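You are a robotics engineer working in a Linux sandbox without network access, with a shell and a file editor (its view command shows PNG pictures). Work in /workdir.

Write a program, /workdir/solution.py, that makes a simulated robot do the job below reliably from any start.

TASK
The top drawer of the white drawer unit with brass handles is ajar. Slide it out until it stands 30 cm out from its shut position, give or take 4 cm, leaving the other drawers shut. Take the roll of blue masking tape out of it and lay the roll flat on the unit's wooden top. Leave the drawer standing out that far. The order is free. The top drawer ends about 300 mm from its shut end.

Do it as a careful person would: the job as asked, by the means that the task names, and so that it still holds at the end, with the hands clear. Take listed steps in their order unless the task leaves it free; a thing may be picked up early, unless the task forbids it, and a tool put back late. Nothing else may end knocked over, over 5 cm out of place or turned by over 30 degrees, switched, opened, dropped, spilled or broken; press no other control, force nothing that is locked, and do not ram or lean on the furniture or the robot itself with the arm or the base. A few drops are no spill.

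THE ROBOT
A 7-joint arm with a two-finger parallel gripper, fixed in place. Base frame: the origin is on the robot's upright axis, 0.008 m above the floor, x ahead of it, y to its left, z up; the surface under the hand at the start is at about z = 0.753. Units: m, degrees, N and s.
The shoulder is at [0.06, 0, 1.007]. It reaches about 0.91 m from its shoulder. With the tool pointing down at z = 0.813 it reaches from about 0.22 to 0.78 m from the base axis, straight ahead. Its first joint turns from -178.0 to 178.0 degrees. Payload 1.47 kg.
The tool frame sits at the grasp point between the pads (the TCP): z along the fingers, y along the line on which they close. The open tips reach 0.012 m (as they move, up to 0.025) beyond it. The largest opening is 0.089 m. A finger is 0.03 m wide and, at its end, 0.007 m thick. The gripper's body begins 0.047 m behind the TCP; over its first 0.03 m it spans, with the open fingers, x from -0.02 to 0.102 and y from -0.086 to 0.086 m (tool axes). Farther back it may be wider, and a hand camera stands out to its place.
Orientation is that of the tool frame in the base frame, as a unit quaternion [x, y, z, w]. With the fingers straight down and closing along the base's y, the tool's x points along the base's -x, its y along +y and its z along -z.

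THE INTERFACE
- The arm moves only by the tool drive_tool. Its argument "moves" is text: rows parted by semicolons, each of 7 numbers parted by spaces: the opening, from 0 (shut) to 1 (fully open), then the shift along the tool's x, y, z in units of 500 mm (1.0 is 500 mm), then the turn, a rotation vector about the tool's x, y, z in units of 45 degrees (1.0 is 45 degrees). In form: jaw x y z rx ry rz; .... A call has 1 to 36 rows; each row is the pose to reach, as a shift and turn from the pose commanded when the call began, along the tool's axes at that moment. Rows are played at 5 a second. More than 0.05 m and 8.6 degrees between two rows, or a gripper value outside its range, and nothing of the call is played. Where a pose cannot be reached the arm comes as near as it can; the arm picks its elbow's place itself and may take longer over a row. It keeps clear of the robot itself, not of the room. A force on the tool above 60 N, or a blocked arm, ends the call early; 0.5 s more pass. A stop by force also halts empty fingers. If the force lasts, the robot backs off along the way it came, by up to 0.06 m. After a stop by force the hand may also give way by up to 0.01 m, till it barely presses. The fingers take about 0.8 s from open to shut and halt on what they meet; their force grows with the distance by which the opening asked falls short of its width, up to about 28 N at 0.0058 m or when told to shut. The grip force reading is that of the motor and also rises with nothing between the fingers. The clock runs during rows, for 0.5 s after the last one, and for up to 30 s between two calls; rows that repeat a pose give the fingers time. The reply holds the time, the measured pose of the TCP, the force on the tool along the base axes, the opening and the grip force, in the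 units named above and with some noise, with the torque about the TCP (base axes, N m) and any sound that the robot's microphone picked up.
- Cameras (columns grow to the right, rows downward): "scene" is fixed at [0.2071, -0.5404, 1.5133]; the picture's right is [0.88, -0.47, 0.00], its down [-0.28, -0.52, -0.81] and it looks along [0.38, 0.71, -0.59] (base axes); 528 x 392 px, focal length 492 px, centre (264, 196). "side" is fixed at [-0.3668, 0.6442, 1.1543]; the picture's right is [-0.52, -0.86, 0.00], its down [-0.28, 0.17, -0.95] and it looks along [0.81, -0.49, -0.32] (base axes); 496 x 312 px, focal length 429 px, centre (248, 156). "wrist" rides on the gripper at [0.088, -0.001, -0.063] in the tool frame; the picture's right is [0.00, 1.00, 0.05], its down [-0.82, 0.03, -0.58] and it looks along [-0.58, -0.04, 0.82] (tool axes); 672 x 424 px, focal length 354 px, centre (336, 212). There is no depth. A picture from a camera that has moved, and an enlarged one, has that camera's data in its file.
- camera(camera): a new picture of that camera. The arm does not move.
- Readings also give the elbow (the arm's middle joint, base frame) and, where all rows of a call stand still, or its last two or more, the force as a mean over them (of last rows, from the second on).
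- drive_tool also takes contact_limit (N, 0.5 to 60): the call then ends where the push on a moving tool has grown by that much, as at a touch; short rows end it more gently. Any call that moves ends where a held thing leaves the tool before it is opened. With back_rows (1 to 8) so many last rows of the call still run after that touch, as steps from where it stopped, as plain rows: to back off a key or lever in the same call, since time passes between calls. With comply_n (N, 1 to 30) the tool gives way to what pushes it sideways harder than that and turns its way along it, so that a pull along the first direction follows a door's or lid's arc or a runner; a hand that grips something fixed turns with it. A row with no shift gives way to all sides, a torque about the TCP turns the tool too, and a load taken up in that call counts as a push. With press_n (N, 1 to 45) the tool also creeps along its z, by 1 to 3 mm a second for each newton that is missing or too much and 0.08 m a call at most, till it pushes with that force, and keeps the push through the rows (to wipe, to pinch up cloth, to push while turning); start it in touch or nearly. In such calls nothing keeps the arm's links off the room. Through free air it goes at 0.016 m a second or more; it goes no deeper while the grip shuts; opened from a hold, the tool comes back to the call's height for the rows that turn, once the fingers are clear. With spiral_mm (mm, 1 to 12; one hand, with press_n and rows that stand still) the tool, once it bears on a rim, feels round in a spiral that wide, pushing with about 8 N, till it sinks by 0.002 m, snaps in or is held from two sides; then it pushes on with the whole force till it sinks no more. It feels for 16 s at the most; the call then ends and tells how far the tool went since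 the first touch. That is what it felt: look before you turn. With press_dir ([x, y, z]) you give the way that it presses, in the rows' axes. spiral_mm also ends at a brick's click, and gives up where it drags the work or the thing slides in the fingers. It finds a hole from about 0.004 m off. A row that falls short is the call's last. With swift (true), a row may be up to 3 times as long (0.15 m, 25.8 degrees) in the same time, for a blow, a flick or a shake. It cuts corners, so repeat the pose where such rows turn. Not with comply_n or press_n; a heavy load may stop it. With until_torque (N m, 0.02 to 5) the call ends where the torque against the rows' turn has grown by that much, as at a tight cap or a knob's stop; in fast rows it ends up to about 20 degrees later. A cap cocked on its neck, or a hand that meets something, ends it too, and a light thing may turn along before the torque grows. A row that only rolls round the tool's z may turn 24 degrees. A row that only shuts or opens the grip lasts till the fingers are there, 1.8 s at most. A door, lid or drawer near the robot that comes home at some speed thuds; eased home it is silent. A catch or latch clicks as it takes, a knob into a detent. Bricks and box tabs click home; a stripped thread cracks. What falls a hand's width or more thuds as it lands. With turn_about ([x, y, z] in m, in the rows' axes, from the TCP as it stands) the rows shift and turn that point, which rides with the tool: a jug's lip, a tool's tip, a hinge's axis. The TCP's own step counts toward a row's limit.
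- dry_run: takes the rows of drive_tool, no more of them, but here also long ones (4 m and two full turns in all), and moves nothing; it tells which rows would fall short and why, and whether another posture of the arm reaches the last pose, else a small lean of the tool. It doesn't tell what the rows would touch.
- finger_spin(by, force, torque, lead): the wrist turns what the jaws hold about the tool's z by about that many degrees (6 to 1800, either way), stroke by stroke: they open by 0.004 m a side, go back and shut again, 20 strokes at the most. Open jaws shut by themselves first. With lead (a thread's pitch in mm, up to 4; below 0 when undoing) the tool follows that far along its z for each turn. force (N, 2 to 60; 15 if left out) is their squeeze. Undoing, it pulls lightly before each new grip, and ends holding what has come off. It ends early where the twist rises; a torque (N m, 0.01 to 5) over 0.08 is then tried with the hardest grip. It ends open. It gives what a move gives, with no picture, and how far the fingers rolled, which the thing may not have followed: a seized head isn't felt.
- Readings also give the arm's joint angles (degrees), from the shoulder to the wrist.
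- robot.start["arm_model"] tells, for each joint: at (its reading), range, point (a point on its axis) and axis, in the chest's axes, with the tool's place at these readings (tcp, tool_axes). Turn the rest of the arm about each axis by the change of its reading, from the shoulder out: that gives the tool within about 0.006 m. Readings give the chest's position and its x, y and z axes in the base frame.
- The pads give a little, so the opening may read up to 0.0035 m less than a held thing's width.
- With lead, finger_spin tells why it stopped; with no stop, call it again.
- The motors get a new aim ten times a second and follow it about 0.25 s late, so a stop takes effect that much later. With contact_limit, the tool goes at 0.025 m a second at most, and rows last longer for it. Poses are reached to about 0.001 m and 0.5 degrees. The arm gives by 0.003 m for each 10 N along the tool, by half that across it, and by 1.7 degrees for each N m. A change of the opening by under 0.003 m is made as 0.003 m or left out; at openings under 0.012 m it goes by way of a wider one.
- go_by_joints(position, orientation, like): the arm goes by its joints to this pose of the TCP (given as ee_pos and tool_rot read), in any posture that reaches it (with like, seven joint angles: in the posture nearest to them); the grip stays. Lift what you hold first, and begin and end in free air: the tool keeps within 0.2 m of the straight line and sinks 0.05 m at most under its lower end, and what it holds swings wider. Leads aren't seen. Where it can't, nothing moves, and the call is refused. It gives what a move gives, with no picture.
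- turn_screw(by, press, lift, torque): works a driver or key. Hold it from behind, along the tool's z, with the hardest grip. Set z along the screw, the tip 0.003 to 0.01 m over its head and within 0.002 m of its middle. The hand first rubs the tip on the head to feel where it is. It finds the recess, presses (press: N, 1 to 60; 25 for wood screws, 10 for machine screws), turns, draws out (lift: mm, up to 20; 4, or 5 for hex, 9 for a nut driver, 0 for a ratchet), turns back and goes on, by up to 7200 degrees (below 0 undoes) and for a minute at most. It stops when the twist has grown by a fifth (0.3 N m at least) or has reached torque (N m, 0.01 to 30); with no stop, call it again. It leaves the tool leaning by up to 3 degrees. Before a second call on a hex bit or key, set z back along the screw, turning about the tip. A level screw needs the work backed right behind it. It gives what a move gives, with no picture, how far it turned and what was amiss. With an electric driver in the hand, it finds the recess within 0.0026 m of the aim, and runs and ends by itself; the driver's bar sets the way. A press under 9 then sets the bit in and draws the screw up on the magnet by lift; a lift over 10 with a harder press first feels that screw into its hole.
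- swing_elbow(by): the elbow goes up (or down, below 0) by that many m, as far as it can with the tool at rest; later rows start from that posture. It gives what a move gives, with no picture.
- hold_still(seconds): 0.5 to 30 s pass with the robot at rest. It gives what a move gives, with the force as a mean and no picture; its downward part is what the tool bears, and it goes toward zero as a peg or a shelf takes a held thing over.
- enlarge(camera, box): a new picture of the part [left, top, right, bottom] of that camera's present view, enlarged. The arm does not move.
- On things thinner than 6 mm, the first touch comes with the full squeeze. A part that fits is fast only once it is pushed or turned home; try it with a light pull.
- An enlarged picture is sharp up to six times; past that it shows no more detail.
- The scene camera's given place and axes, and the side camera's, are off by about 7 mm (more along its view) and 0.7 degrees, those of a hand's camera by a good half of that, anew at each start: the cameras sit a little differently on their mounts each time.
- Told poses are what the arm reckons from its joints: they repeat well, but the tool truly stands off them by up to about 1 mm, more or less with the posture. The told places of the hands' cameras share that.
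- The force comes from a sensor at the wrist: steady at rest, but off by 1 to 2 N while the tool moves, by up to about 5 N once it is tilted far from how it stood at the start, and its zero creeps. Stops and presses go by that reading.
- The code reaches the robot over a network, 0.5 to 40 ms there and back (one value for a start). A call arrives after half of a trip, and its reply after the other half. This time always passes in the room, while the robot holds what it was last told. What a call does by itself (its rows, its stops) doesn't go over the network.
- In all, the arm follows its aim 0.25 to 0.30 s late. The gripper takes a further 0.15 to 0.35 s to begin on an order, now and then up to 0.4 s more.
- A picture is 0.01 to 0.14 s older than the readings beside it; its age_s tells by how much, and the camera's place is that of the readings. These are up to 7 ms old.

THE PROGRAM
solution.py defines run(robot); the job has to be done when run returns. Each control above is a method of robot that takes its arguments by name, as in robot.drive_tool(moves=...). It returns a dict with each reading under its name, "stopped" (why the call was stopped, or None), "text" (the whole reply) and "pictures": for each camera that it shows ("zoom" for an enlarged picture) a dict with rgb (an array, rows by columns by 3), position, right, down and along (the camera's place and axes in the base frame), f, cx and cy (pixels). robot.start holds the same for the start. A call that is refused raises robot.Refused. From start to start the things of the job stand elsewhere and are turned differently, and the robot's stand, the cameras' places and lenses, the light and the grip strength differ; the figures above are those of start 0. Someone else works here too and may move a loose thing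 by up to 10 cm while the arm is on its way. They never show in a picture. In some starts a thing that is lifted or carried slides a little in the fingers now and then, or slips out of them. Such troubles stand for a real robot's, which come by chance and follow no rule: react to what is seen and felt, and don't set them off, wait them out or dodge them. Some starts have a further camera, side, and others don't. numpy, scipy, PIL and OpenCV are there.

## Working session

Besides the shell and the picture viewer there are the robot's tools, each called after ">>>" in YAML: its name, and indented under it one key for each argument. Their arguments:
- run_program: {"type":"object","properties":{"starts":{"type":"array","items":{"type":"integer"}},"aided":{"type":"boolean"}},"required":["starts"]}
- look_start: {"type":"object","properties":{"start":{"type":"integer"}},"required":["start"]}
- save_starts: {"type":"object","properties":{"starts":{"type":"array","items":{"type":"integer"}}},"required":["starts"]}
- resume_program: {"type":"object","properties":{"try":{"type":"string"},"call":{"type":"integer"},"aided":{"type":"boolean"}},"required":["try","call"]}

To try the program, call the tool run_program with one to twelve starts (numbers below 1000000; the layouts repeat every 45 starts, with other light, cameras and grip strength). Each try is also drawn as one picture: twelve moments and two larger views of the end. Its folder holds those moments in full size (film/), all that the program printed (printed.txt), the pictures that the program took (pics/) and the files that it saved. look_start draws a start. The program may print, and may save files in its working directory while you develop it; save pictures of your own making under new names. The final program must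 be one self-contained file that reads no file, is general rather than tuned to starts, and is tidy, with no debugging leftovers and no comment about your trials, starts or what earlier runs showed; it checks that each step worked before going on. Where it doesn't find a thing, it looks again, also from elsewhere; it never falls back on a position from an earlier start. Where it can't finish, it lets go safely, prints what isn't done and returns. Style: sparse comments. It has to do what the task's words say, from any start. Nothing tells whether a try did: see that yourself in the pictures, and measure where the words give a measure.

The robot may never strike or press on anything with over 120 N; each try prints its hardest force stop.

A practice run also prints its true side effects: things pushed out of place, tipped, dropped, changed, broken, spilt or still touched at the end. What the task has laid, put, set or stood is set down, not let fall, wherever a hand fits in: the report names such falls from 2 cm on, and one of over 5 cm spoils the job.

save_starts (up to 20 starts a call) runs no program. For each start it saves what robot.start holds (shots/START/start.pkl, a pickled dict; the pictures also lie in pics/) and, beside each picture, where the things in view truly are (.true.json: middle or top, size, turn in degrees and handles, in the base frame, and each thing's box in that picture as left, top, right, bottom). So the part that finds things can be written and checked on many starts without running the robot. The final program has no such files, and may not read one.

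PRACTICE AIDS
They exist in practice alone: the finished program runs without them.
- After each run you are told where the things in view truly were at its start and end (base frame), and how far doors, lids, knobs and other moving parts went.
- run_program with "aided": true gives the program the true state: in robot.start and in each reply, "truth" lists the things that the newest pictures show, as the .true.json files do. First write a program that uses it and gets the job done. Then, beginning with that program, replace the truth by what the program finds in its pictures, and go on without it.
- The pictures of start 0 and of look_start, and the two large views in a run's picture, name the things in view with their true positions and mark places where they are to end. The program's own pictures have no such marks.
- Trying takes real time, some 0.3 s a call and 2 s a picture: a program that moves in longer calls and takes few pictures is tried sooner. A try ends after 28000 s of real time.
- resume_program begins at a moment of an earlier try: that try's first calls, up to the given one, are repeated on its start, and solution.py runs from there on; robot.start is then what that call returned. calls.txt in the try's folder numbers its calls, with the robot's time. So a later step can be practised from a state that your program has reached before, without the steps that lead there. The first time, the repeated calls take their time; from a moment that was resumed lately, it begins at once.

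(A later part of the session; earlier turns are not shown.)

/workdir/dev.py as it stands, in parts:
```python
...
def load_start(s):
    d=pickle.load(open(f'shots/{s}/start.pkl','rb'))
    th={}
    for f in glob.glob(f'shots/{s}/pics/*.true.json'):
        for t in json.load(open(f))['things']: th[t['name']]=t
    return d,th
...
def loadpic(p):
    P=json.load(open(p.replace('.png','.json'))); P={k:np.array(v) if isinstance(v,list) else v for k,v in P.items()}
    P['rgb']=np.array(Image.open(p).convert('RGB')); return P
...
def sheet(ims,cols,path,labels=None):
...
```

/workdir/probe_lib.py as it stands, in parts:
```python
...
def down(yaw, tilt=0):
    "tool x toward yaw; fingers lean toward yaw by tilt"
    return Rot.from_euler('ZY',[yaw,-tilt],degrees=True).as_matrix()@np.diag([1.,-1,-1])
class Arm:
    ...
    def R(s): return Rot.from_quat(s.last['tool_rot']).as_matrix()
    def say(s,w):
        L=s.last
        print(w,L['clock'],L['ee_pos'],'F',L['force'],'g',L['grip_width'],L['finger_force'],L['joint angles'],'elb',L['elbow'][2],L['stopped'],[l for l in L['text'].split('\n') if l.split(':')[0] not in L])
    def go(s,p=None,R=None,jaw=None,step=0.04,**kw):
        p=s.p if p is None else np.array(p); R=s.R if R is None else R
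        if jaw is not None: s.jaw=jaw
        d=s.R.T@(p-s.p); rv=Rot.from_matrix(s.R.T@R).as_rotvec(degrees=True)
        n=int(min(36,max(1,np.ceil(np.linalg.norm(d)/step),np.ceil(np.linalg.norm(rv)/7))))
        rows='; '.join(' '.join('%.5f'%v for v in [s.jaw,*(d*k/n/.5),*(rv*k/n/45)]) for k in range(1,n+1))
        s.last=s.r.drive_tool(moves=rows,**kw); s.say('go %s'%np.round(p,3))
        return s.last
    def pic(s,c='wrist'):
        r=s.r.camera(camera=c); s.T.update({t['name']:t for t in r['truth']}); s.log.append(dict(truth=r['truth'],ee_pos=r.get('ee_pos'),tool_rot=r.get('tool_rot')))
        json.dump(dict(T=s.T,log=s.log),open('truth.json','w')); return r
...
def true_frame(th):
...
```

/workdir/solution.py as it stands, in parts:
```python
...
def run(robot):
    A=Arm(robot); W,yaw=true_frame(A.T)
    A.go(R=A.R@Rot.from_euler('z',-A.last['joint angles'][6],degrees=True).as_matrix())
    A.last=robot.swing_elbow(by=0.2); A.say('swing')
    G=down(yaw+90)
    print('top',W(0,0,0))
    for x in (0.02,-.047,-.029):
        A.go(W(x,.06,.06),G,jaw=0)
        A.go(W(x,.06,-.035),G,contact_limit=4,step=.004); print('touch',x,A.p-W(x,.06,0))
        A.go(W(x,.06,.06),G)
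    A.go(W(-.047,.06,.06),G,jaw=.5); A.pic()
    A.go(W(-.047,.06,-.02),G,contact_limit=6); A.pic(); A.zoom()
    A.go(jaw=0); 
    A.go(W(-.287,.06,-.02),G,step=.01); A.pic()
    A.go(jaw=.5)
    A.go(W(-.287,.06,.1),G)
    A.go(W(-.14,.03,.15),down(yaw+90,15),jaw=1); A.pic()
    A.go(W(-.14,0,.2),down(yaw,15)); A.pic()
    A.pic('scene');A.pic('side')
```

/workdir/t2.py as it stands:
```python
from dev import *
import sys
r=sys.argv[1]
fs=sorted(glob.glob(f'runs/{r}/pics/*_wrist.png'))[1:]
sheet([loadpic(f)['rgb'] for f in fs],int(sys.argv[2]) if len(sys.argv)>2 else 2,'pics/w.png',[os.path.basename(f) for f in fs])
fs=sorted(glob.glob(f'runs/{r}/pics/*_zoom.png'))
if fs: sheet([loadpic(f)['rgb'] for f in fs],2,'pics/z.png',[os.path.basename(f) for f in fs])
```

View /workdir/pics/w.png

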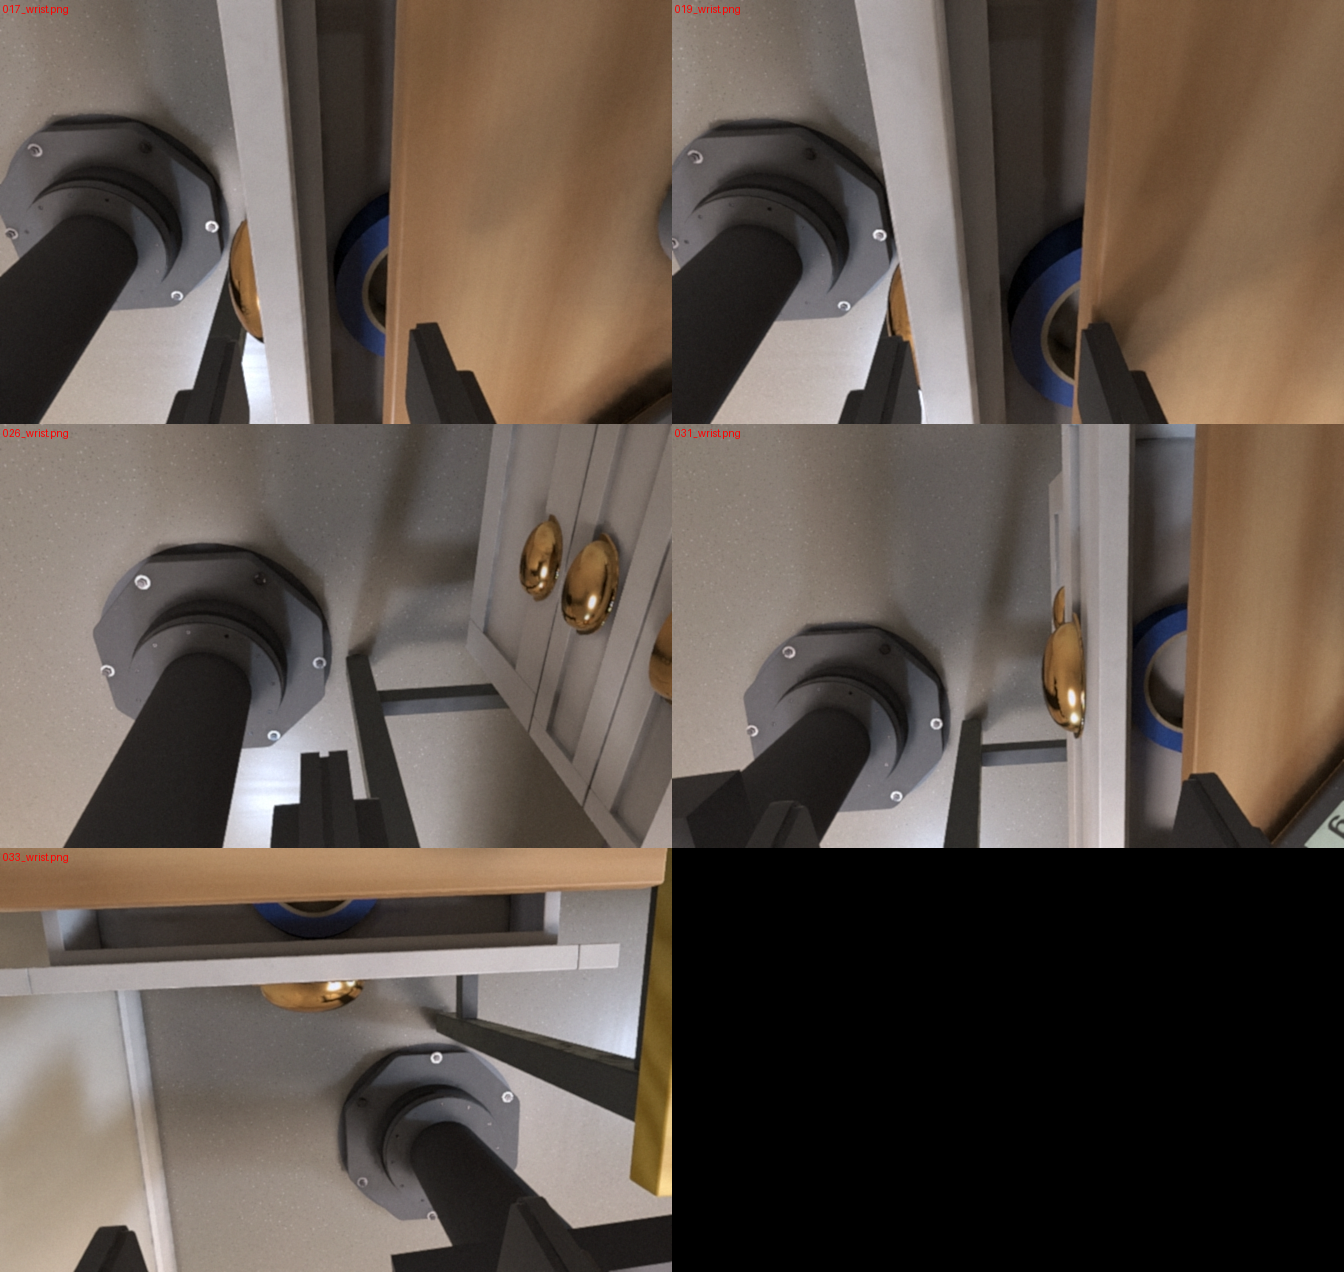

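View /workdir/pics/z.png

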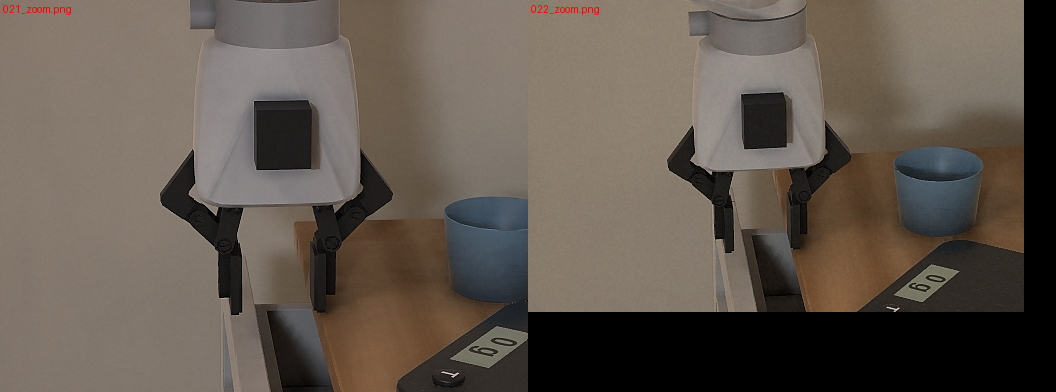

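```bash
cd /workdir; sed -i 's/c-.27\*a/c-.29*a/' dev.py probe_lib.py solution.py; sed -i 's/for x in (0.02,-.047,-.029)/for x in (-.047,-.024)/' solution.py
```

```text
(no output)
```

>>> run_program:
  starts: [6]
  aided: true

```text
start 6: the program ran to its end; ended at 39 s after 25 calls; force stops 0; side effects: none; picture: runs/007_start6/film.png
truly, at the start (base frame, m): top drawer middle [0.654, 0.243, 0.681], slid to 0.06 (shut 0.0, open 0.475); masking tape middle [0.537, 0.246, 0.682], turned -15.0 degrees; top of the drawer unit top [0.787, 0.234, 0.774], turned -94.0 degrees; kitchen scale tare button middle [0.544, 0.147, 0.793], slid to -0.0 (shut 0.0, open 0.002); weighing cup middle [0.623, 0.333, 0.799], turned -77.0 degrees
truly, at the end (base frame, m): top drawer middle [0.413, 0.261, 0.681], slid to 0.3022 (shut 0.0, open 0.475); masking tape middle [0.296, 0.264, 0.682], turned -15.0 degrees; top of the drawer unit top [0.787, 0.234, 0.774], turned -94.0 degrees; kitchen scale tare button middle [0.544, 0.147, 0.793], slid to -0.0 (shut 0.0, open 0.002); clothes peg's jaw middle [0.404, 0.155, 0.679], turned to -0.0 degrees (shut 0.0, open 14.0); clothes peg's jaw middle [0.433, 0.153, 0.679], turned to -0.0 degrees (shut 0.0, open 14.0); clothes peg middle [0.404, 0.162, 0.672], turned -89.0 degrees; weighing cup middle [0.623, 0.333, 0.799], turned -77.0 degrees; clothes peg middle [0.434, 0.16, 0.672], turned -98.0 degrees; clothes peg's jaw middle [0.464, 0.151, 0.679], turned to -0.0 degrees (shut 0.0, open 14.0); clothes peg middle [0.464, 0.157, 0.672], turned -86.0 degrees; pencil middle [0.507, 0.391, 0.673], turned -23.0 degrees; ruler middle [0.558, 0.322, 0.67], turned -13.0 degrees; kitchen scale middle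 [0.645, 0.132, 0.783], turned -131.0 degrees; model grit tub lid middle [0.738, 0.311, 0.829], turned -118.0 degrees; model grit tub middle [0.741, 0.31, 0.802], turned -118.0 degrees
truly, parts that move: top drawer slides from 0 (shut) to 475 (open) mm: 60 at the start, 59.7 to 302.2 on the way, 302.2 at the end; kitchen scale tare button slides from 0 (shut) to 2 (open) mm: -0 at the start, -0 to -0 on the way, -0 at the end; third drawer slides from 0 (shut) to 475 (open) mm: 0 at the start, 0 to 0 on the way, 0 at the end; clothes peg's jaw turns from 0 (shut) to 14 (open) degrees: -0 at the start, -0 to -0 on the way, -0 at the end; clothes peg's jaw turns from 0 (shut) to 14 (open) degrees: -0 at the start, -0 to -0 on the way, -0 at the end; clothes peg's jaw turns from 0 (shut) to 14 (open) degrees: -0 at the start, -0 to -0 on the way, -0 at the end
[0.49778164 0.25527765 0.774     ]
go [0.455 0.319 0.834] 7.4 [0.4553, 0.3177, 0.8331] F [0.1, -0.4, -0.5] g 0.0 20.7 [28.0, 17.6, 11.3, 118.5, -4.9, 44.4, -43.7] elb 1.271 None []
go [0.455 0.319 0.739] 11.3 [0.4554, 0.3188, 0.7775] F [-0.2, 0.0, 1.1] g 0.0 19.8 [28.8, 24.2, 10.4, 119.8, -7.4, 36.5, -41.8] elb 1.253 stopped in row 17: the force on the tool changed by as much as was asked; the commanded pose now lies on the row's line, as far along as the tool got []
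touch -0.047 [8.94130971e-05 2.35626655e-04 3.50000000e-03]
go [0.455 0.319 0.834] 12.3 [0.4555, 0.3185, 0.8334] F [0.4, -0.1, 0.2] g 0.0 20.5 [27.7, 17.7, 11.7, 118.3, -5.3, 44.6, -42.8] elb 1.271 None []
go [0.478 0.317 0.834] 13.3 [0.4789, 0.3173, 0.8344] F [0.2, -0.1, -0.2] g 0.0 20.3 [26.5, 20.6, 11.3, 113.7, -5.2, 46.5, -45.4] elb 1.263 None []
go [0.478 0.317 0.739] 17.6 [0.478, 0.3174, 0.7697] F [-0.2, -0.4, 0.9] g 0.0 20.8 [27.2, 27.7, 10.2, 115.7, -7.6, 37.2, -43.3] elb 1.2419 stopped in row 19: the force on the tool changed by as much as was asked; the commanded pose now lies on the row's line, as far along as the tool got []
touch -0.024 [-0.0002486   0.00052316 -0.0043    ]
go [0.478 0.317 0.834] 18.7 [0.4777, 0.3169, 0.8339] F [0.2, -0.2, 0.5] g 0.0 20.0 [26.3, 20.3, 11.7, 114.4, -5.9, 45.8, -44.2] elb 1.2639 None []
go [0.455 0.319 0.834] 20.1 [0.4554, 0.3176, 0.8339] F [0.1, 0.2, 0.0] g 0.0444 0.1 [26.8, 17.5, 12.5, 118.5, -5.6, 44.5, -43.3] elb 1.2712 None []
go [0.455 0.319 0.754] 24.0 [0.4552, 0.3192, 0.7537] F [0.5, -0.1, 0.3] g 0.0444 0.1 [28.2, 27.4, 10.8, 119.7, -9.2, 33.7, -40.6] elb 1.2429 None []
go [0.455 0.319 0.754] 26.1 [0.4554, 0.3192, 0.7542] F [1.7, -1.2, 2.0] g 0.018 26.7 [28.1, 27.4, 10.9, 119.6, -9.0, 33.8, -40.5] elb 1.2429 None []
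go [0.216 0.336 0.754] 31.7 [0.2156, 0.3367, 0.7542] F [0.8, 3.2, 0.4] g 0.018 26.6 [43.3, 8.9, 20.5, 149.6, -8.3, 22.1, -14.5] elb 1.2889 None []
go [0.216 0.337 0.754] 33.2 [0.2155, 0.3358, 0.7544] F [-0.1, 0.1, 0.1] g 0.0448 0.1 [43.2, 8.8, 20.6, 149.8, -8.2, 22.0, -14.6] elb 1.2891 None []
go [0.216 0.336 0.874] 34.4 [0.2164, 0.3367, 0.8741] F [0.1, -0.2, 0.0] g 0.0448 0.2 [42.2, -11.9, 22.8, 145.2, 6.4, 45.9, -25.7] elb 1.304 None []
go [0.36  0.295 0.924] 35.8 [0.3612, 0.2955, 0.9246] F [-0.1, 0.2, 0.2] g 0.0888 0.1 [35.8, -12.7, 4.5, 141.0, 17.3, 42.5, -57.4] elb 1.304 None []
go [0.358 0.266 0.974] 39.0 [0.3579, 0.2658, 0.9736] F [-0.1, 0.2, 0.2] g 0.0888 0.0 [15.8, -23.6, 28.9, 139.6, 0.3, 51.5, 47.9] elb 1.2939 None []
```

```bash
cd /workdir; python3 t2.py 007_start6
```

```text
(no output)
```

View /workdir/pics/w.png

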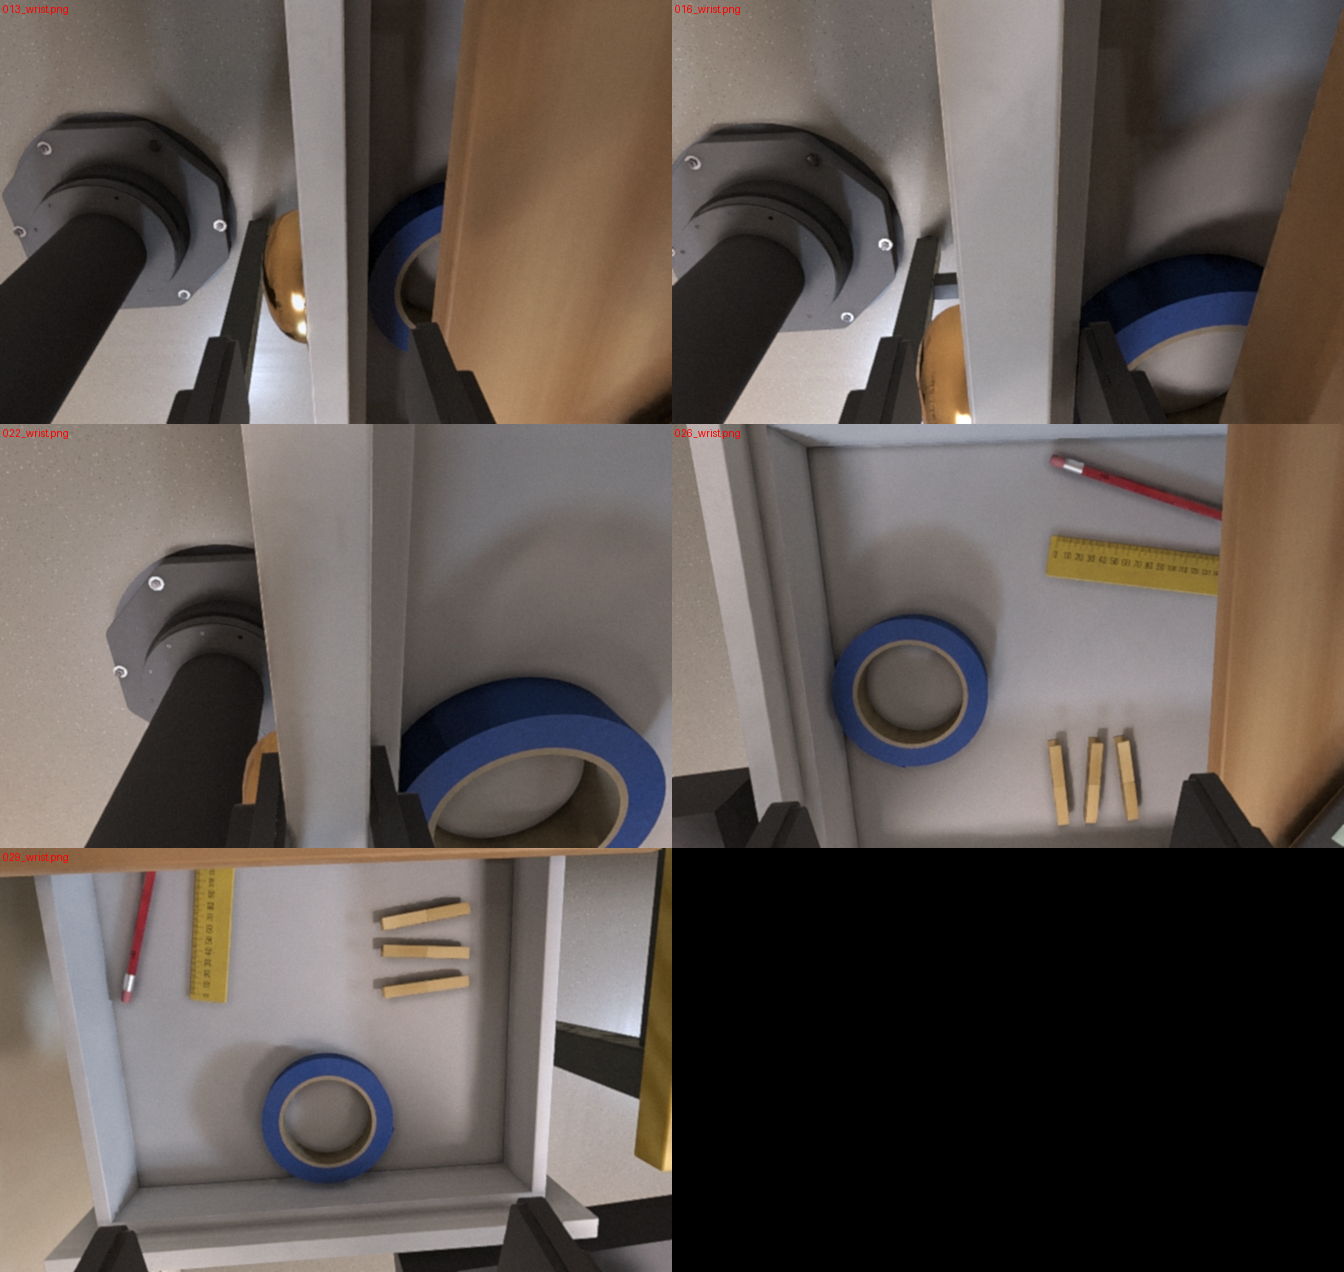

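```bash
cd /workdir; cat probe_lib.py - > solution.py <<'E'
def run(robot):
    import sys
    out=sys.stdout; sys.stdout=open('log.txt','w')
    A=Arm(robot); W,yaw=true_frame(A.T)
    A.go(R=A.R@Rot.from_euler('z',-A.last['joint angles'][6],degrees=True).as_matrix())
    A.last=robot.swing_elbow(by=0.2); A.say('swing')
    G=down(yaw+90)
    A.go(W(-.06,0,.30),down(yaw,35)); A.pic()
    A.go(W(.12,.06,.27),down(yaw+15,35)); A.pic()
    A.go(W(.24,-.1,.22),down(yaw,42)); A.pic()
    A.go(W(-.0,.0,.2),down(yaw+90,10)); A.pic()
    A.go(W(-.046,.06,.03),G,jaw=.5); A.pic()
    A.go(W(-.046,.06,-.018),G,contact_limit=6)
    r=A.go(jaw=0); print(r['grip_width'],r['finger_force'],file=out)
    r=A.go(W(-.286,.06,-.018),G,step=.012); print(r['force'],r['stopped'],r['grip_width'],file=out)
    A.go(jaw=.5)
    A.go(W(-.286,.06,.1),G)
    A.go(W(-.14,.03,.2),down(yaw+90,15),jaw=1); A.pic()
    A.go(W(-.12,0,.22),down(yaw,20)); A.pic()
    sys.stdout.close(); sys.stdout=out
E
```

```text
(no output)
```

>>> run_program:
  starts: [45,48,49,50,52,54,55,62]
  aided: true

```text
start 45: the program ran to its end; ended at 35 s after 21 calls; force stops 0; side effects: none; picture: runs/008_start45/film.png
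truly, at the start (base frame, m): top drawer middle [0.67, 0.253, 0.677], slid to 0.06 (shut 0.0, open 0.475); top of the drawer unit top [0.802, 0.239, 0.771], turned -96.0 degrees; kitchen scale tare button middle [0.599, 0.16, 0.79], slid to -0.0 (shut 0.0, open 0.002); weighing cup middle [0.646, 0.386, 0.796], turned -96.0 degrees; kitchen scale middle [0.694, 0.196, 0.779], turned -102.0 degrees
truly, at the end (base frame, m): top drawer middle [0.429, 0.276, 0.677], slid to 0.3017 (shut 0.0, open 0.475); top of the drawer unit top [0.802, 0.239, 0.771], turned -96.0 degrees; kitchen scale tare button middle [0.599, 0.16, 0.79], slid to -0.0 (shut 0.0, open 0.002); clothes peg's jaw middle [0.375, 0.175, 0.675], turned to -0.0 degrees (shut 0.0, open 14.0); clothes peg's jaw middle [0.404, 0.172, 0.675], turned to -0.0 degrees (shut 0.0, open 14.0); clothes peg's jaw middle [0.435, 0.169, 0.675], turned to -0.0 degrees (shut 0.0, open 14.0); weighing cup middle [0.646, 0.386, 0.796], turned -96.0 degrees; clothes peg middle [0.376, 0.181, 0.668], turned -91.0 degrees; clothes peg middle [0.405, 0.178, 0.668], turned -100.0 degrees; clothes peg middle [0.435, 0.175, 0.668], turned -88.0 degrees; pencil middle [0.462, 0.393, 0.669], turned -22.0 degrees; ruler middle [0.558, 0.338, 0.666], turned 27.0 degrees; kitchen scale middle [0.694, 0.196, 0.779], turned -102.0 degrees
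truly, parts that move: top drawer slides from 0 (shut) to 475 (open) mm: 60 at the start, 60 to 301.7 on the way, 301.7 at the end; kitchen scale tare button slides from 0 (shut) to 2 (open) mm: -0 at the start, -0 to -0 on the way, -0 at the end; dial turns from 0 (shut) to 355 (open) degrees: 0 at the start, 0 to 0 on the way, 0 at the end; curing box lid turns from 0 (shut) to 105 (open) degrees: -0 at the start, -0 to -0 on the way, -0 at the end; turntable platter turns from 0 (shut) to 360 (open) degrees: 0 at the start, 0 to 0 on the way, 0 at the end; clothes peg's jaw turns from 0 (shut) to 14 (open) degrees: -0 at the start, -0 to -0 on the way, -0 at the end; clothes peg's jaw turns from 0 (shut) to 14 (open) degrees: -0 at the start, -0 to -0 on the way, -0 at the end; clothes peg's jaw turns from 0 (shut) to 14 (open) degrees: -0 at the start, -0 to -0 on the way, -0 at the end
0.0179 27.6
[-1.2, -2.7, 1.5] None 0.0179

start 48: the program ran to its end; ended at 36 s after 21 calls; force stops 0; side effects: none; picture: runs/008_start48/film.png
truly, at the start (base frame, m): top drawer middle [0.617, 0.349, 0.692], slid to 0.06 (shut 0.0, open 0.475); top of the drawer unit top [0.749, 0.359, 0.785], turned -86.0 degrees; kitchen scale tare button middle [0.569, 0.208, 0.804], slid to -0.0 (shut 0.0, open 0.002); weighing cup middle [0.568, 0.443, 0.811], turned -67.0 degrees; kitchen scale middle [0.636, 0.284, 0.794], turned -74.0 degrees; model grit tub lid middle [0.676, 0.476, 0.84], turned -39.0 degrees; model grit tub middle [0.678, 0.478, 0.813], turned -39.0 degrees; teaspoon middle [0.797, 0.336, 0.793], turned -60.0 degrees
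truly, at the end (base frame, m): top drawer middle [0.374, 0.33, 0.692], slid to 0.3032 (shut 0.0, open 0.475); top of the drawer unit top [0.749, 0.359, 0.785], turned -86.0 degrees; weighing cup middle [0.568, 0.443, 0.811], turned -67.0 degrees; kitchen scale tare button middle [0.569, 0.208, 0.804], slid to -0.0 (shut 0.0, open 0.002); clothes peg's jaw middle [0.335, 0.22, 0.69], turned to -0.0 degrees (shut 0.0, open 14.0); clothes peg's jaw middle [0.364, 0.222, 0.69], turned to -0.0 degrees (shut 0.0, open 14.0); clothes peg's jaw middle [0.395, 0.224, 0.69], turned to -0.0 degrees (shut 0.0, open 14.0); clothes peg middle [0.334, 0.226, 0.683], turned -81.0 degrees; clothes peg middle [0.364, 0.229, 0.683], turned -90.0 degrees; clothes peg middle [0.394, 0.231, 0.683], turned -78.0 degrees; ruler middle [0.419, 0.439, 0.681], turned 3.0 degrees; kitchen scale middle [0.636, 0.284, 0.794], turned -74.0 degrees; pencil middle [0.414, 0.487, 0.684], turned 4.0 degrees; model grit tub lid middle [0.676, 0.476, 0.84], turned -39.0 degrees; model grit tub middle [0.678, 0.478, 0.813], turned -39.0 degrees
truly, parts that move: top drawer slides from 0 (shut) to 475 (open) mm: 60 at the start, 60 to 303.2 on the way, 303.2 at the end; kitchen scale tare button slides from 0 (shut) to 2 (open) mm: -0 at the start, -0 to -0 on the way, -0 at the end; dial turns from 0 (shut) to 355 (open) degrees: 0 at the start, 0 to 0 on the way, 0 at the end; curing box lid turns from 0 (shut) to 105 (open) degrees: -0 at the start, -0 to -0 on the way, -0 at the end; turntable platter turns from 0 (shut) to 360 (open) degrees: 0 at the start, 0 to 0 on the way, 0 at the end; clothes peg's jaw turns from 0 (shut) to 14 (open) degrees: -0 at the start, -0 to -0 on the way, -0 at the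 end; clothes peg's jaw turns from 0 (shut) to 14 (open) degrees: -0 at the start, -0 to -0 on the way, -0 at the end; clothes peg's jaw turns from 0 (shut) to 14 (open) degrees: -0 at the start, -0 to -0 on the way, -0 at the end
0.0181 28.2
[0.4, 6.2, -0.9] None 0.0181

start 49: the program ran to its end; ended at 37 s after 21 calls; force stops 0; side effects: none; picture: runs/008_start49/film.png
truly, at the start (base frame, m): top drawer middle [0.637, 0.238, 0.675], slid to 0.06 (shut 0.0, open 0.475); top of the drawer unit top [0.77, 0.235, 0.768], turned -91.0 degrees; turntable switch middle [0.52, -0.175, 0.769], turned to -7.0 degrees (shut -7.0, open 7.0); kitchen scale tare button middle [0.564, 0.078, 0.787], slid to -0.0 (shut 0.0, open 0.002); turntable platter middle [0.628, -0.177, 0.785], turned to 0.0 degrees (shut 0.0, open 360.0); display turntable middle [0.624, -0.177, 0.765], turned -91.0 degrees; kitchen scale middle [0.652, 0.129, 0.777], turned -93.0 degrees; left turret hatch middle [0.664, -0.387, 0.819], turned to -0.0 degrees (shut 0.0, open 110.0); UV key middle [0.816, -0.2, 0.79], slid to -0.0 (shut 0.0, open 0.002)
truly, at the end (base frame, m): top drawer middle [0.4, 0.242, 0.675], slid to 0.2975 (shut 0.0, open 0.475); masking tape middle [0.425, 0.244, 0.676], turned -75.0 degrees; top of the drawer unit top [0.77, 0.235, 0.768], turned -91.0 degrees; weighing cup middle [0.579, 0.373, 0.793], turned -124.0 degrees; kitchen scale tare button middle [0.564, 0.078, 0.787], slid to -0.0 (shut 0.0, open 0.002); clothes peg's jaw middle [0.353, 0.137, 0.672], turned to -0.0 degrees (shut 0.0, open 14.0); clothes peg's jaw middle [0.385, 0.136, 0.672], turned to -0.0 degrees (shut 0.0, open 14.0); clothes peg's jaw middle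 [0.324, 0.137, 0.672], turned to -0.0 degrees (shut 0.0, open 14.0); clothes peg middle [0.354, 0.143, 0.665], turned -95.0 degrees; clothes peg middle [0.384, 0.142, 0.665], turned -83.0 degrees; clothes peg middle [0.324, 0.143, 0.665], turned -86.0 degrees; ruler middle [0.467, 0.351, 0.664], turned -1.0 degrees; pencil middle [0.424, 0.404, 0.667], turned 3.0 degrees; kitchen scale middle [0.652, 0.129, 0.777], turned -93.0 degrees; model grit tub lid middle [0.751, 0.328, 0.823], turned -114.0 degrees; model grit tub middle [0.754, 0.326, 0.796], turned -114.0 degrees
truly, parts that move: top drawer slides from 0 (shut) to 475 (open) mm: 60 at the start, 60 to 297.7 on the way, 297.5 at the end; turntable switch turns from -7 (shut) to 7 (open) degrees: -7 at the start, -7 to -7 on the way, -7 at the end; kitchen scale tare button slides from 0 (shut) to 2 (open) mm: -0 at the start, -0 to -0 on the way, -0 at the end; turntable platter turns from 0 (shut) to 360 (open) degrees: 0 at the start, 0 to 0 on the way, 0 at the end; left turret hatch turns from 0 (shut) to 110 (open) degrees: -0 at the start, -0 to -0 on the way, -0 at the end; UV key slides from 0 (shut) to 2 (open) mm: -0 at the start, -0 to -0 on the way, -0 at the end; dial turns from 0 (shut) to 355 (open) degrees: 0 at the start, 0 to 0 on the way, 0 at the end; curing box lid turns from 0 (shut) to 105 (open) degrees: -0 at the start, -0 to -0 on the way, -0 at the end
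0.018 27.7
[4.0, 2.2, 0.0] None 0.018

start 50: the program ran to its end; ended at 36 s after 21 calls; force stops 0; side effects: none; picture: runs/008_start50/film.png
truly, at the start (base frame, m): top drawer middle [0.661, 0.203, 0.692], slid to 0.06 (shut 0.0, open 0.475); top of the drawer unit top [0.793, 0.199, 0.786], turned -92.0 degrees; kitchen scale tare button middle [0.53, 0.082, 0.805], slid to -0.0 (shut 0.0, open 0.002); turntable switch middle [0.536, -0.208, 0.787], turned to -7.0 degrees (shut -7.0, open 7.0); turntable platter middle [0.644, -0.211, 0.803], turned to 0.0 degrees (shut 0.0, open 360.0); display turntable middle [0.64, -0.211, 0.783], turned -92.0 degrees; kitchen scale middle [0.614, 0.139, 0.795], turned -88.0 degrees; clothes peg's jaw middle [0.501, 0.103, 0.69], turned to -0.0 degrees (shut 0.0, open 14.0); clothes peg's jaw middle [0.53, 0.102, 0.69], turned to -0.0 degrees (shut 0.0, open 14.0); clothes peg middle [0.501, 0.109, 0.683], turned -87.0 degrees; clothes peg middle [0.531, 0.108, 0.683], turned -96.0 degrees
truly, at the end (base frame, m): top drawer middle [0.421, 0.212, 0.692], slid to 0.3 (shut 0.0, open 0.475); masking tape middle [0.428, 0.173, 0.692], turned -150.0 degrees; top of the drawer unit top [0.793, 0.199, 0.786], turned -92.0 degrees; kitchen scale tare button middle [0.53, 0.082, 0.805], slid to -0.0 (shut 0.0, open 0.002); kitchen scale middle [0.614, 0.139, 0.795], turned -88.0 degrees; ruler middle [0.428, 0.296, 0.682], turned 27.0 degrees; clothes peg's jaw middle [0.322, 0.109, 0.69], turned to -0.0 degrees (shut 0.0, open 14.0); clothes peg's jaw middle [0.29, 0.11, 0.69], turned to -0.0 degrees (shut 0.0, open 14.0); clothes peg middle [0.321, 0.115, 0.683], turned -84.0 degrees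; weighing cup middle [0.651, 0.316, 0.811], turned -134.0 degrees; clothes peg middle [0.291, 0.116, 0.683], turned -96.0 degrees; clothes peg's jaw middle [0.261, 0.111, 0.69], turned to -0.0 degrees (shut 0.0, open 14.0); pencil middle [0.34, 0.365, 0.684], turned -2.0 degrees; clothes peg middle [0.261, 0.117, 0.683], turned -87.0 degrees
truly, parts that move: top drawer slides from 0 (shut) to 475 (open) mm: 60 at the start, 60 to 300 on the way, 300 at the end; kitchen scale tare button slides from 0 (shut) to 2 (open) mm: -0 at the start, -0 to -0 on the way, -0 at the end; turntable switch turns from -7 (shut) to 7 (open) degrees: -7 at the start, -7 to -7 on the way, -7 at the end; turntable platter turns from 0 (shut) to 360 (open) degrees: 0 at the start, 0 to 0 on the way, 0 at the end; clothes peg's jaw turns from 0 (shut) to 14 (open) degrees: -0 at the start, -0 to -0 on the way, -0 at the end; clothes peg's jaw turns from 0 (shut) to 14 (open) degrees: -0 at the start, -0 to -0 on the way, -0 at the end; clothes peg's jaw turns from 0 (shut) to 14 (open) degrees: -0 at the start, -0 to -0 on the way, -0 at the end; dial turns from 0 (shut) to 355 (open) degrees: 0 at the start, 0 to 0 on the way, 0 at the end
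0.0179 28.1
[3.2, -3.6, 6.3] None 0.0179

start 52: the program ran to its end; ended at 34 s after 21 calls; force stops 0; side effects: none; picture: runs/008_start52/film.png
truly, at the start (base frame, m): top drawer middle [0.61, -0.345, 0.691], slid to 0.06 (shut 0.0, open 0.475); masking tape middle [0.594, -0.299, 0.69], turned -151.0 degrees; top of the drawer unit top [0.699, -0.443, 0.784], turned -138.0 degrees; weighing cup middle [0.638, -0.26, 0.81], turned -108.0 degrees
truly, at the end (base frame, m): top drawer middle [0.448, -0.166, 0.691], slid to 0.3011 (shut 0.0, open 0.475); masking tape middle [0.433, -0.12, 0.69], turned -151.0 degrees; top of the drawer unit top [0.699, -0.443, 0.784], turned -138.0 degrees; weighing cup middle [0.638, -0.26, 0.81], turned -108.0 degrees; clothes peg's jaw middle [0.373, -0.242, 0.689], turned to -0.0 degrees (shut 0.0, open 14.0); clothes peg's jaw middle [0.393, -0.264, 0.689], turned to -0.0 degrees (shut 0.0, open 14.0); clothes peg middle [0.378, -0.237, 0.682], turned -133.0 degrees; clothes peg middle [0.398, -0.259, 0.682], turned -142.0 degrees; clothes peg's jaw middle [0.414, -0.287, 0.689], turned to -0.0 degrees (shut 0.0, open 14.0); kitchen scale tare button middle [0.433, -0.423, 0.804], slid to -0.0 (shut 0.0, open 0.002); clothes peg middle [0.418, -0.282, 0.682], turned -130.0 degrees; pencil middle [0.593, -0.102, 0.683], turned -51.0 degrees; ruler middle [0.621, -0.198, 0.68], turned -52.0 degrees; kitchen scale middle [0.529, -0.457, 0.793], turned -142.0 degrees
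truly, parts that move: top drawer slides from 0 (shut) to 475 (open) mm: 60 at the start, 60 to 301.1 on the way, 301.1 at the end; kitchen scale tare button slides from 0 (shut) to 2 (open) mm: -0 at the start, -0 to -0 on the way, -0 at the end; dial turns from 0 (shut) to 355 (open) degrees: 0 at the start, 0 to 0 on the way, 0 at the end; curing box lid turns from 0 (shut) to 105 (open) degrees: -0 at the start, -0 to -0 on the way, -0 at the end; turntable platter turns from 0 (shut) to 360 (open) degrees: 0 at the start, 0 to 0 on the way, 0 at the end; clothes peg's jaw turns from 0 (shut) to 14 (open) degrees: -0 at the start, -0 to -0 on the way, -0 at the end; clothes peg's jaw turns from 0 (shut) to 14 (open) degrees: -0 at the start, -0 to -0 on the way, -0 at the end; clothes peg's jaw turns from 0 (shut) to 14 (open) degrees: -0 at the start, -0 to -0 on the way, -0 at the end
0.018 27.5
[1.7, -2.4, 0.0] None 0.018

start 54: the program ran to its end; ended at 33 s after 21 calls; force stops 0; side effects: none; picture: runs/008_start54/film.png
truly, at the start (base frame, m): top drawer middle [0.671, 0.245, 0.684], slid to 0.06 (shut 0.0, open 0.475); top of the drawer unit top [0.803, 0.236, 0.777], turned -94.0 degrees; kitchen scale middle [0.632, 0.197, 0.786], turned -58.0 degrees; kitchen scale tare button middle [0.588, 0.105, 0.796], slid to -0.0 (shut 0.0, open 0.002); weighing cup middle [0.642, 0.377, 0.802], turned -94.0 degrees; model grit tub lid middle [0.811, 0.354, 0.832], turned -117.0 degrees; model grit tub middle [0.814, 0.353, 0.805], turned -117.0 degrees; teaspoon middle [0.825, 0.177, 0.784], turned -68.0 degrees
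truly, at the end (base frame, m): top drawer middle [0.429, 0.261, 0.684], slid to 0.3019 (shut 0.0, open 0.475); top of the drawer unit top [0.803, 0.236, 0.777], turned -94.0 degrees; kitchen scale tare button middle [0.588, 0.105, 0.796], slid to -0.0 (shut 0.0, open 0.002); kitchen scale middle [0.632, 0.197, 0.786], turned -58.0 degrees; clothes peg's jaw middle [0.43, 0.154, 0.682], turned to -0.0 degrees (shut 0.0, open 14.0); weighing cup middle [0.642, 0.377, 0.802], turned -94.0 degrees; clothes peg's jaw middle [0.458, 0.152, 0.682], turned to -0.0 degrees (shut 0.0, open 14.0); clothes peg middle [0.429, 0.161, 0.675], turned -89.0 degrees; clothes peg middle [0.459, 0.159, 0.675], turned -98.0 degrees; clothes peg's jaw middle [0.49, 0.15, 0.682], turned to -0.0 degrees (shut 0.0, open 14.0); pencil middle [0.471, 0.378, 0.675], turned -14.0 degrees; clothes peg middle [0.489, 0.157, 0.675], turned -86.0 degrees; ruler middle [0.563, 0.317, 0.673], turned 25.0 degrees
truly, parts that move: top drawer slides from 0 (shut) to 475 (open) mm: 60 at the start, 60 to 301.9 on the way, 301.9 at the end; kitchen scale tare button slides from 0 (shut) to 2 (open) mm: -0 at the start, -0 to -0 on the way, -0 at the end; dial turns from 0 (shut) to 355 (open) degrees: 0 at the start, 0 to 0 on the way, 0 at the end; curing box lid turns from 0 (shut) to 105 (open) degrees: -0 at the start, -0 to -0 on the way, -0 at the end; turntable platter turns from 0 (shut) to 360 (open) degrees: 0 at the start, 0 to 0 on the way, 0 at the end; clothes peg's jaw turns from 0 (shut) to 14 (open) degrees: -0 at the start, -0 to -0 on the way, -0 at the end; clothes peg's jaw turns from 0 (shut) to 14 (open) degrees: -0 at the start, -0 to -0 on the way, -0 at the end; clothes peg's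 jaw turns from 0 (shut) to 14 (open) degrees: -0 at the start, -0 to -0 on the way, -0 at the end
0.0179 28.1
[1.2, 1.9, 0.6] None 0.0179

start 55: the program ran to its end; ended at 32 s after 21 calls; force stops 0; side effects: none; picture: runs/008_start55/film.png
truly, at the start (base frame, m): top drawer middle [0.71, 0.219, 0.681], slid to 0.06 (shut 0.0, open 0.475); top of the drawer unit top [0.843, 0.218, 0.774], turned -91.0 degrees; kitchen scale tare button middle [0.567, 0.109, 0.793], slid to -0.0 (shut 0.0, open 0.002); kitchen scale middle [0.667, 0.13, 0.783], turned -111.0 degrees; weighing cup middle [0.674, 0.35, 0.799], turned -91.0 degrees
truly, at the end (base frame, m): top drawer middle [0.469, 0.222, 0.681], slid to 0.3012 (shut 0.0, open 0.475); top of the drawer unit top [0.843, 0.218, 0.774], turned -91.0 degrees; kitchen scale tare button middle [0.567, 0.109, 0.793], slid to -0.0 (shut 0.0, open 0.002); kitchen scale middle [0.667, 0.13, 0.783], turned -111.0 degrees; clothes peg's jaw middle [0.419, 0.116, 0.679], turned to -0.0 degrees (shut 0.0, open 14.0); clothes peg's jaw middle [0.448, 0.116, 0.679], turned to -0.0 degrees (shut 0.0, open 14.0); clothes peg's jaw middle [0.479, 0.115, 0.679], turned to -0.0 degrees (shut 0.0, open 14.0); weighing cup middle [0.674, 0.35, 0.799], turned -91.0 degrees; clothes peg middle [0.419, 0.123, 0.672], turned -86.0 degrees; clothes peg middle [0.449, 0.122, 0.672], turned -95.0 degrees; clothes peg middle [0.479, 0.122, 0.672], turned -83.0 degrees; pencil middle [0.508, 0.367, 0.673], turned -9.0 degrees; ruler middle [0.577, 0.304, 0.67], turned 15.0 degrees; model grit tub lid middle [0.78, 0.396, 0.829], turned -94.0 degrees; model grit tub middle [0.783, 0.396, 0.802], turned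 -94.0 degrees
truly, parts that move: top drawer slides from 0 (shut) to 475 (open) mm: 60 at the start, 60 to 301.2 on the way, 301.2 at the end; kitchen scale tare button slides from 0 (shut) to 2 (open) mm: -0 at the start, -0 to -0 on the way, -0 at the end; dial turns from 0 (shut) to 355 (open) degrees: 0 at the start, 0 to 0 on the way, 0 at the end; curing box lid turns from 0 (shut) to 105 (open) degrees: -0 at the start, -0 to -0 on the way, -0 at the end; turntable platter turns from 0 (shut) to 360 (open) degrees: 0 at the start, 0 to 0 on the way, 0 at the end; clothes peg's jaw turns from 0 (shut) to 14 (open) degrees: -0 at the start, -0 to -0 on the way, -0 at the end; clothes peg's jaw turns from 0 (shut) to 14 (open) degrees: -0 at the start, -0 to -0 on the way, -0 at the end; clothes peg's jaw turns from 0 (shut) to 14 (open) degrees: -0 at the start, -0 to -0 on the way, -0 at the end
0.0179 28.4
[2.9, -1.7, -0.1] None 0.0179

start 62: the program ran to its end; ended at 32 s after 21 calls; force stops 0; side effects: none; picture: runs/008_start62/film.png
truly, at the start (base frame, m): top drawer middle [0.708, -0.269, 0.687], slid to 0.06 (shut 0.0, open 0.475); top of the drawer unit top [0.808, -0.357, 0.781], turned -131.0 degrees; turntable switch middle [0.352, -0.509, 0.782], turned to -7.0 degrees (shut -7.0, open 7.0); turntable platter middle [0.434, -0.58, 0.798], turned to 0.0 degrees (shut 0.0, open 360.0); kitchen scale tare button middle [0.555, -0.34, 0.8], slid to -0.0 (shut 0.0, open 0.002); display turntable middle [0.431, -0.578, 0.778], turned -131.0 degrees; kitchen scale middle [0.646, -0.294, 0.79], turned -96.0 degrees; model tank middle [0.312, -0.773, 0.784], turned -69.0 degrees; UV key middle [0.562, -0.719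, 0.803], slid to -0.0 (shut 0.0, open 0.002); printed resin barrier middle [0.484, -0.758, 0.773], turned -101.0 degrees
truly, at the end (base frame, m): top drawer middle [0.526, -0.11, 0.687], slid to 0.3019 (shut 0.0, open 0.475); masking tape middle [0.613, -0.192, 0.688], turned -44.0 degrees; top of the drawer unit top [0.808, -0.357, 0.781], turned -131.0 degrees; weighing cup middle [0.739, -0.096, 0.806], turned -141.0 degrees; kitchen scale middle [0.646, -0.294, 0.79], turned -96.0 degrees; clothes peg's jaw middle [0.431, -0.168, 0.685], turned to -0.0 degrees (shut 0.0, open 14.0); clothes peg's jaw middle [0.408, -0.148, 0.685], turned to -0.0 degrees (shut 0.0, open 14.0); clothes peg's jaw middle [0.386, -0.128, 0.685], turned to -0.0 degrees (shut 0.0, open 14.0); clothes peg middle [0.435, -0.163, 0.678], turned -123.0 degrees; clothes peg middle [0.412, -0.143, 0.678], turned -135.0 degrees; clothes peg middle [0.389, -0.123, 0.678], turned -126.0 degrees; ruler middle [0.633, -0.057, 0.676], turned -41.0 degrees; pencil middle [0.606, 0.019, 0.679], turned -41.0 degrees
truly, parts that move: top drawer slides from 0 (shut) to 475 (open) mm: 60 at the start, 60 to 301.9 on the way, 301.9 at the end; turntable switch turns from -7 (shut) to 7 (open) degrees: -7 at the start, -7 to -7 on the way, -7 at the end; turntable platter turns from 0 (shut) to 360 (open) degrees: 0 at the start, 0 to 0 on the way, 0 at the end; kitchen scale tare button slides from 0 (shut) to 2 (open) mm: -0 at the start, -0 to -0 on the way, -0 at the end; UV key slides from 0 (shut) to 2 (open) mm: -0 at the start, -0 to -0 on the way, -0 at the end; dial turns from 0 (shut) to 355 (open) degrees: 0 at the start, 0 to 0 on the way, 0 at the end; curing box lid turns from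 0 (shut) to 105 (open) degrees: -0 at the start, -0 to -0 on the way, -0 at the end; third drawer slides from 0 (shut) to 475 (open) mm: 0 at the start, 0 to 0 on the way, 0 at the end
0.018 27.9
[-1.8, -1.0, 2.7] None 0.018
```

```bash
cd /workdir; cat > t4.py <<'E'
from dev import *
ims=[];L=[]
for r in sorted(glob.glob('runs/008_*')):
    fs=sorted(glob.glob(f'{r}/pics/*_wrist.png'))
    J=json.load(open(r+'/truth.json'));T=J['T']
    d,th=load_start(int(r.split('start')[1])%45); O,yaw=true_frame(th); c,s=np.cos(yaw),np.sin(yaw); M=np.array([[c,s,0],[-s,c,0],[0,0,1]])
    t=T.get('masking tape')
    print(r,t and (np.round(M@(t['centre']-O),3),t['size']),loadpic(fs[-1])['f'],loadpic(fs[-1])['rgb'].shape)
    ims+= [cv2.resize(loadpic(fs[-2])['rgb'],(448,283))]; L+=[r]
sheet(ims,3,'pics/w.png',L)
E
python3 t4.py
```

```text
runs/008_start45 None 409.3 (424, 672, 3)
runs/008_start48 None 406.8 (424, 672, 3)
runs/008_start49 (array([-0.055,  0.002, -0.092]), [0.118, 0.118, 0.026]) 362.3 (424, 672, 3)
runs/008_start50 (array([-0.074, -0.039, -0.094]), [0.109, 0.109, 0.024]) 377.9 (424, 672, 3)
runs/008_start52 (array([-0.128,  0.019, -0.094]), [0.104, 0.104, 0.023]) 366.6 (424, 672, 3)
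runs/008_start54 None 398.5 (424, 672, 3)
runs/008_start55 (array([ 0.091, -0.017, -0.092]), [0.12, 0.12, 0.027]) 389.0 (424, 672, 3)
runs/008_start62 (array([ 0.035, -0.004, -0.093]), [0.117, 0.117, 0.026]) 388.5 (424, 672, 3)
```

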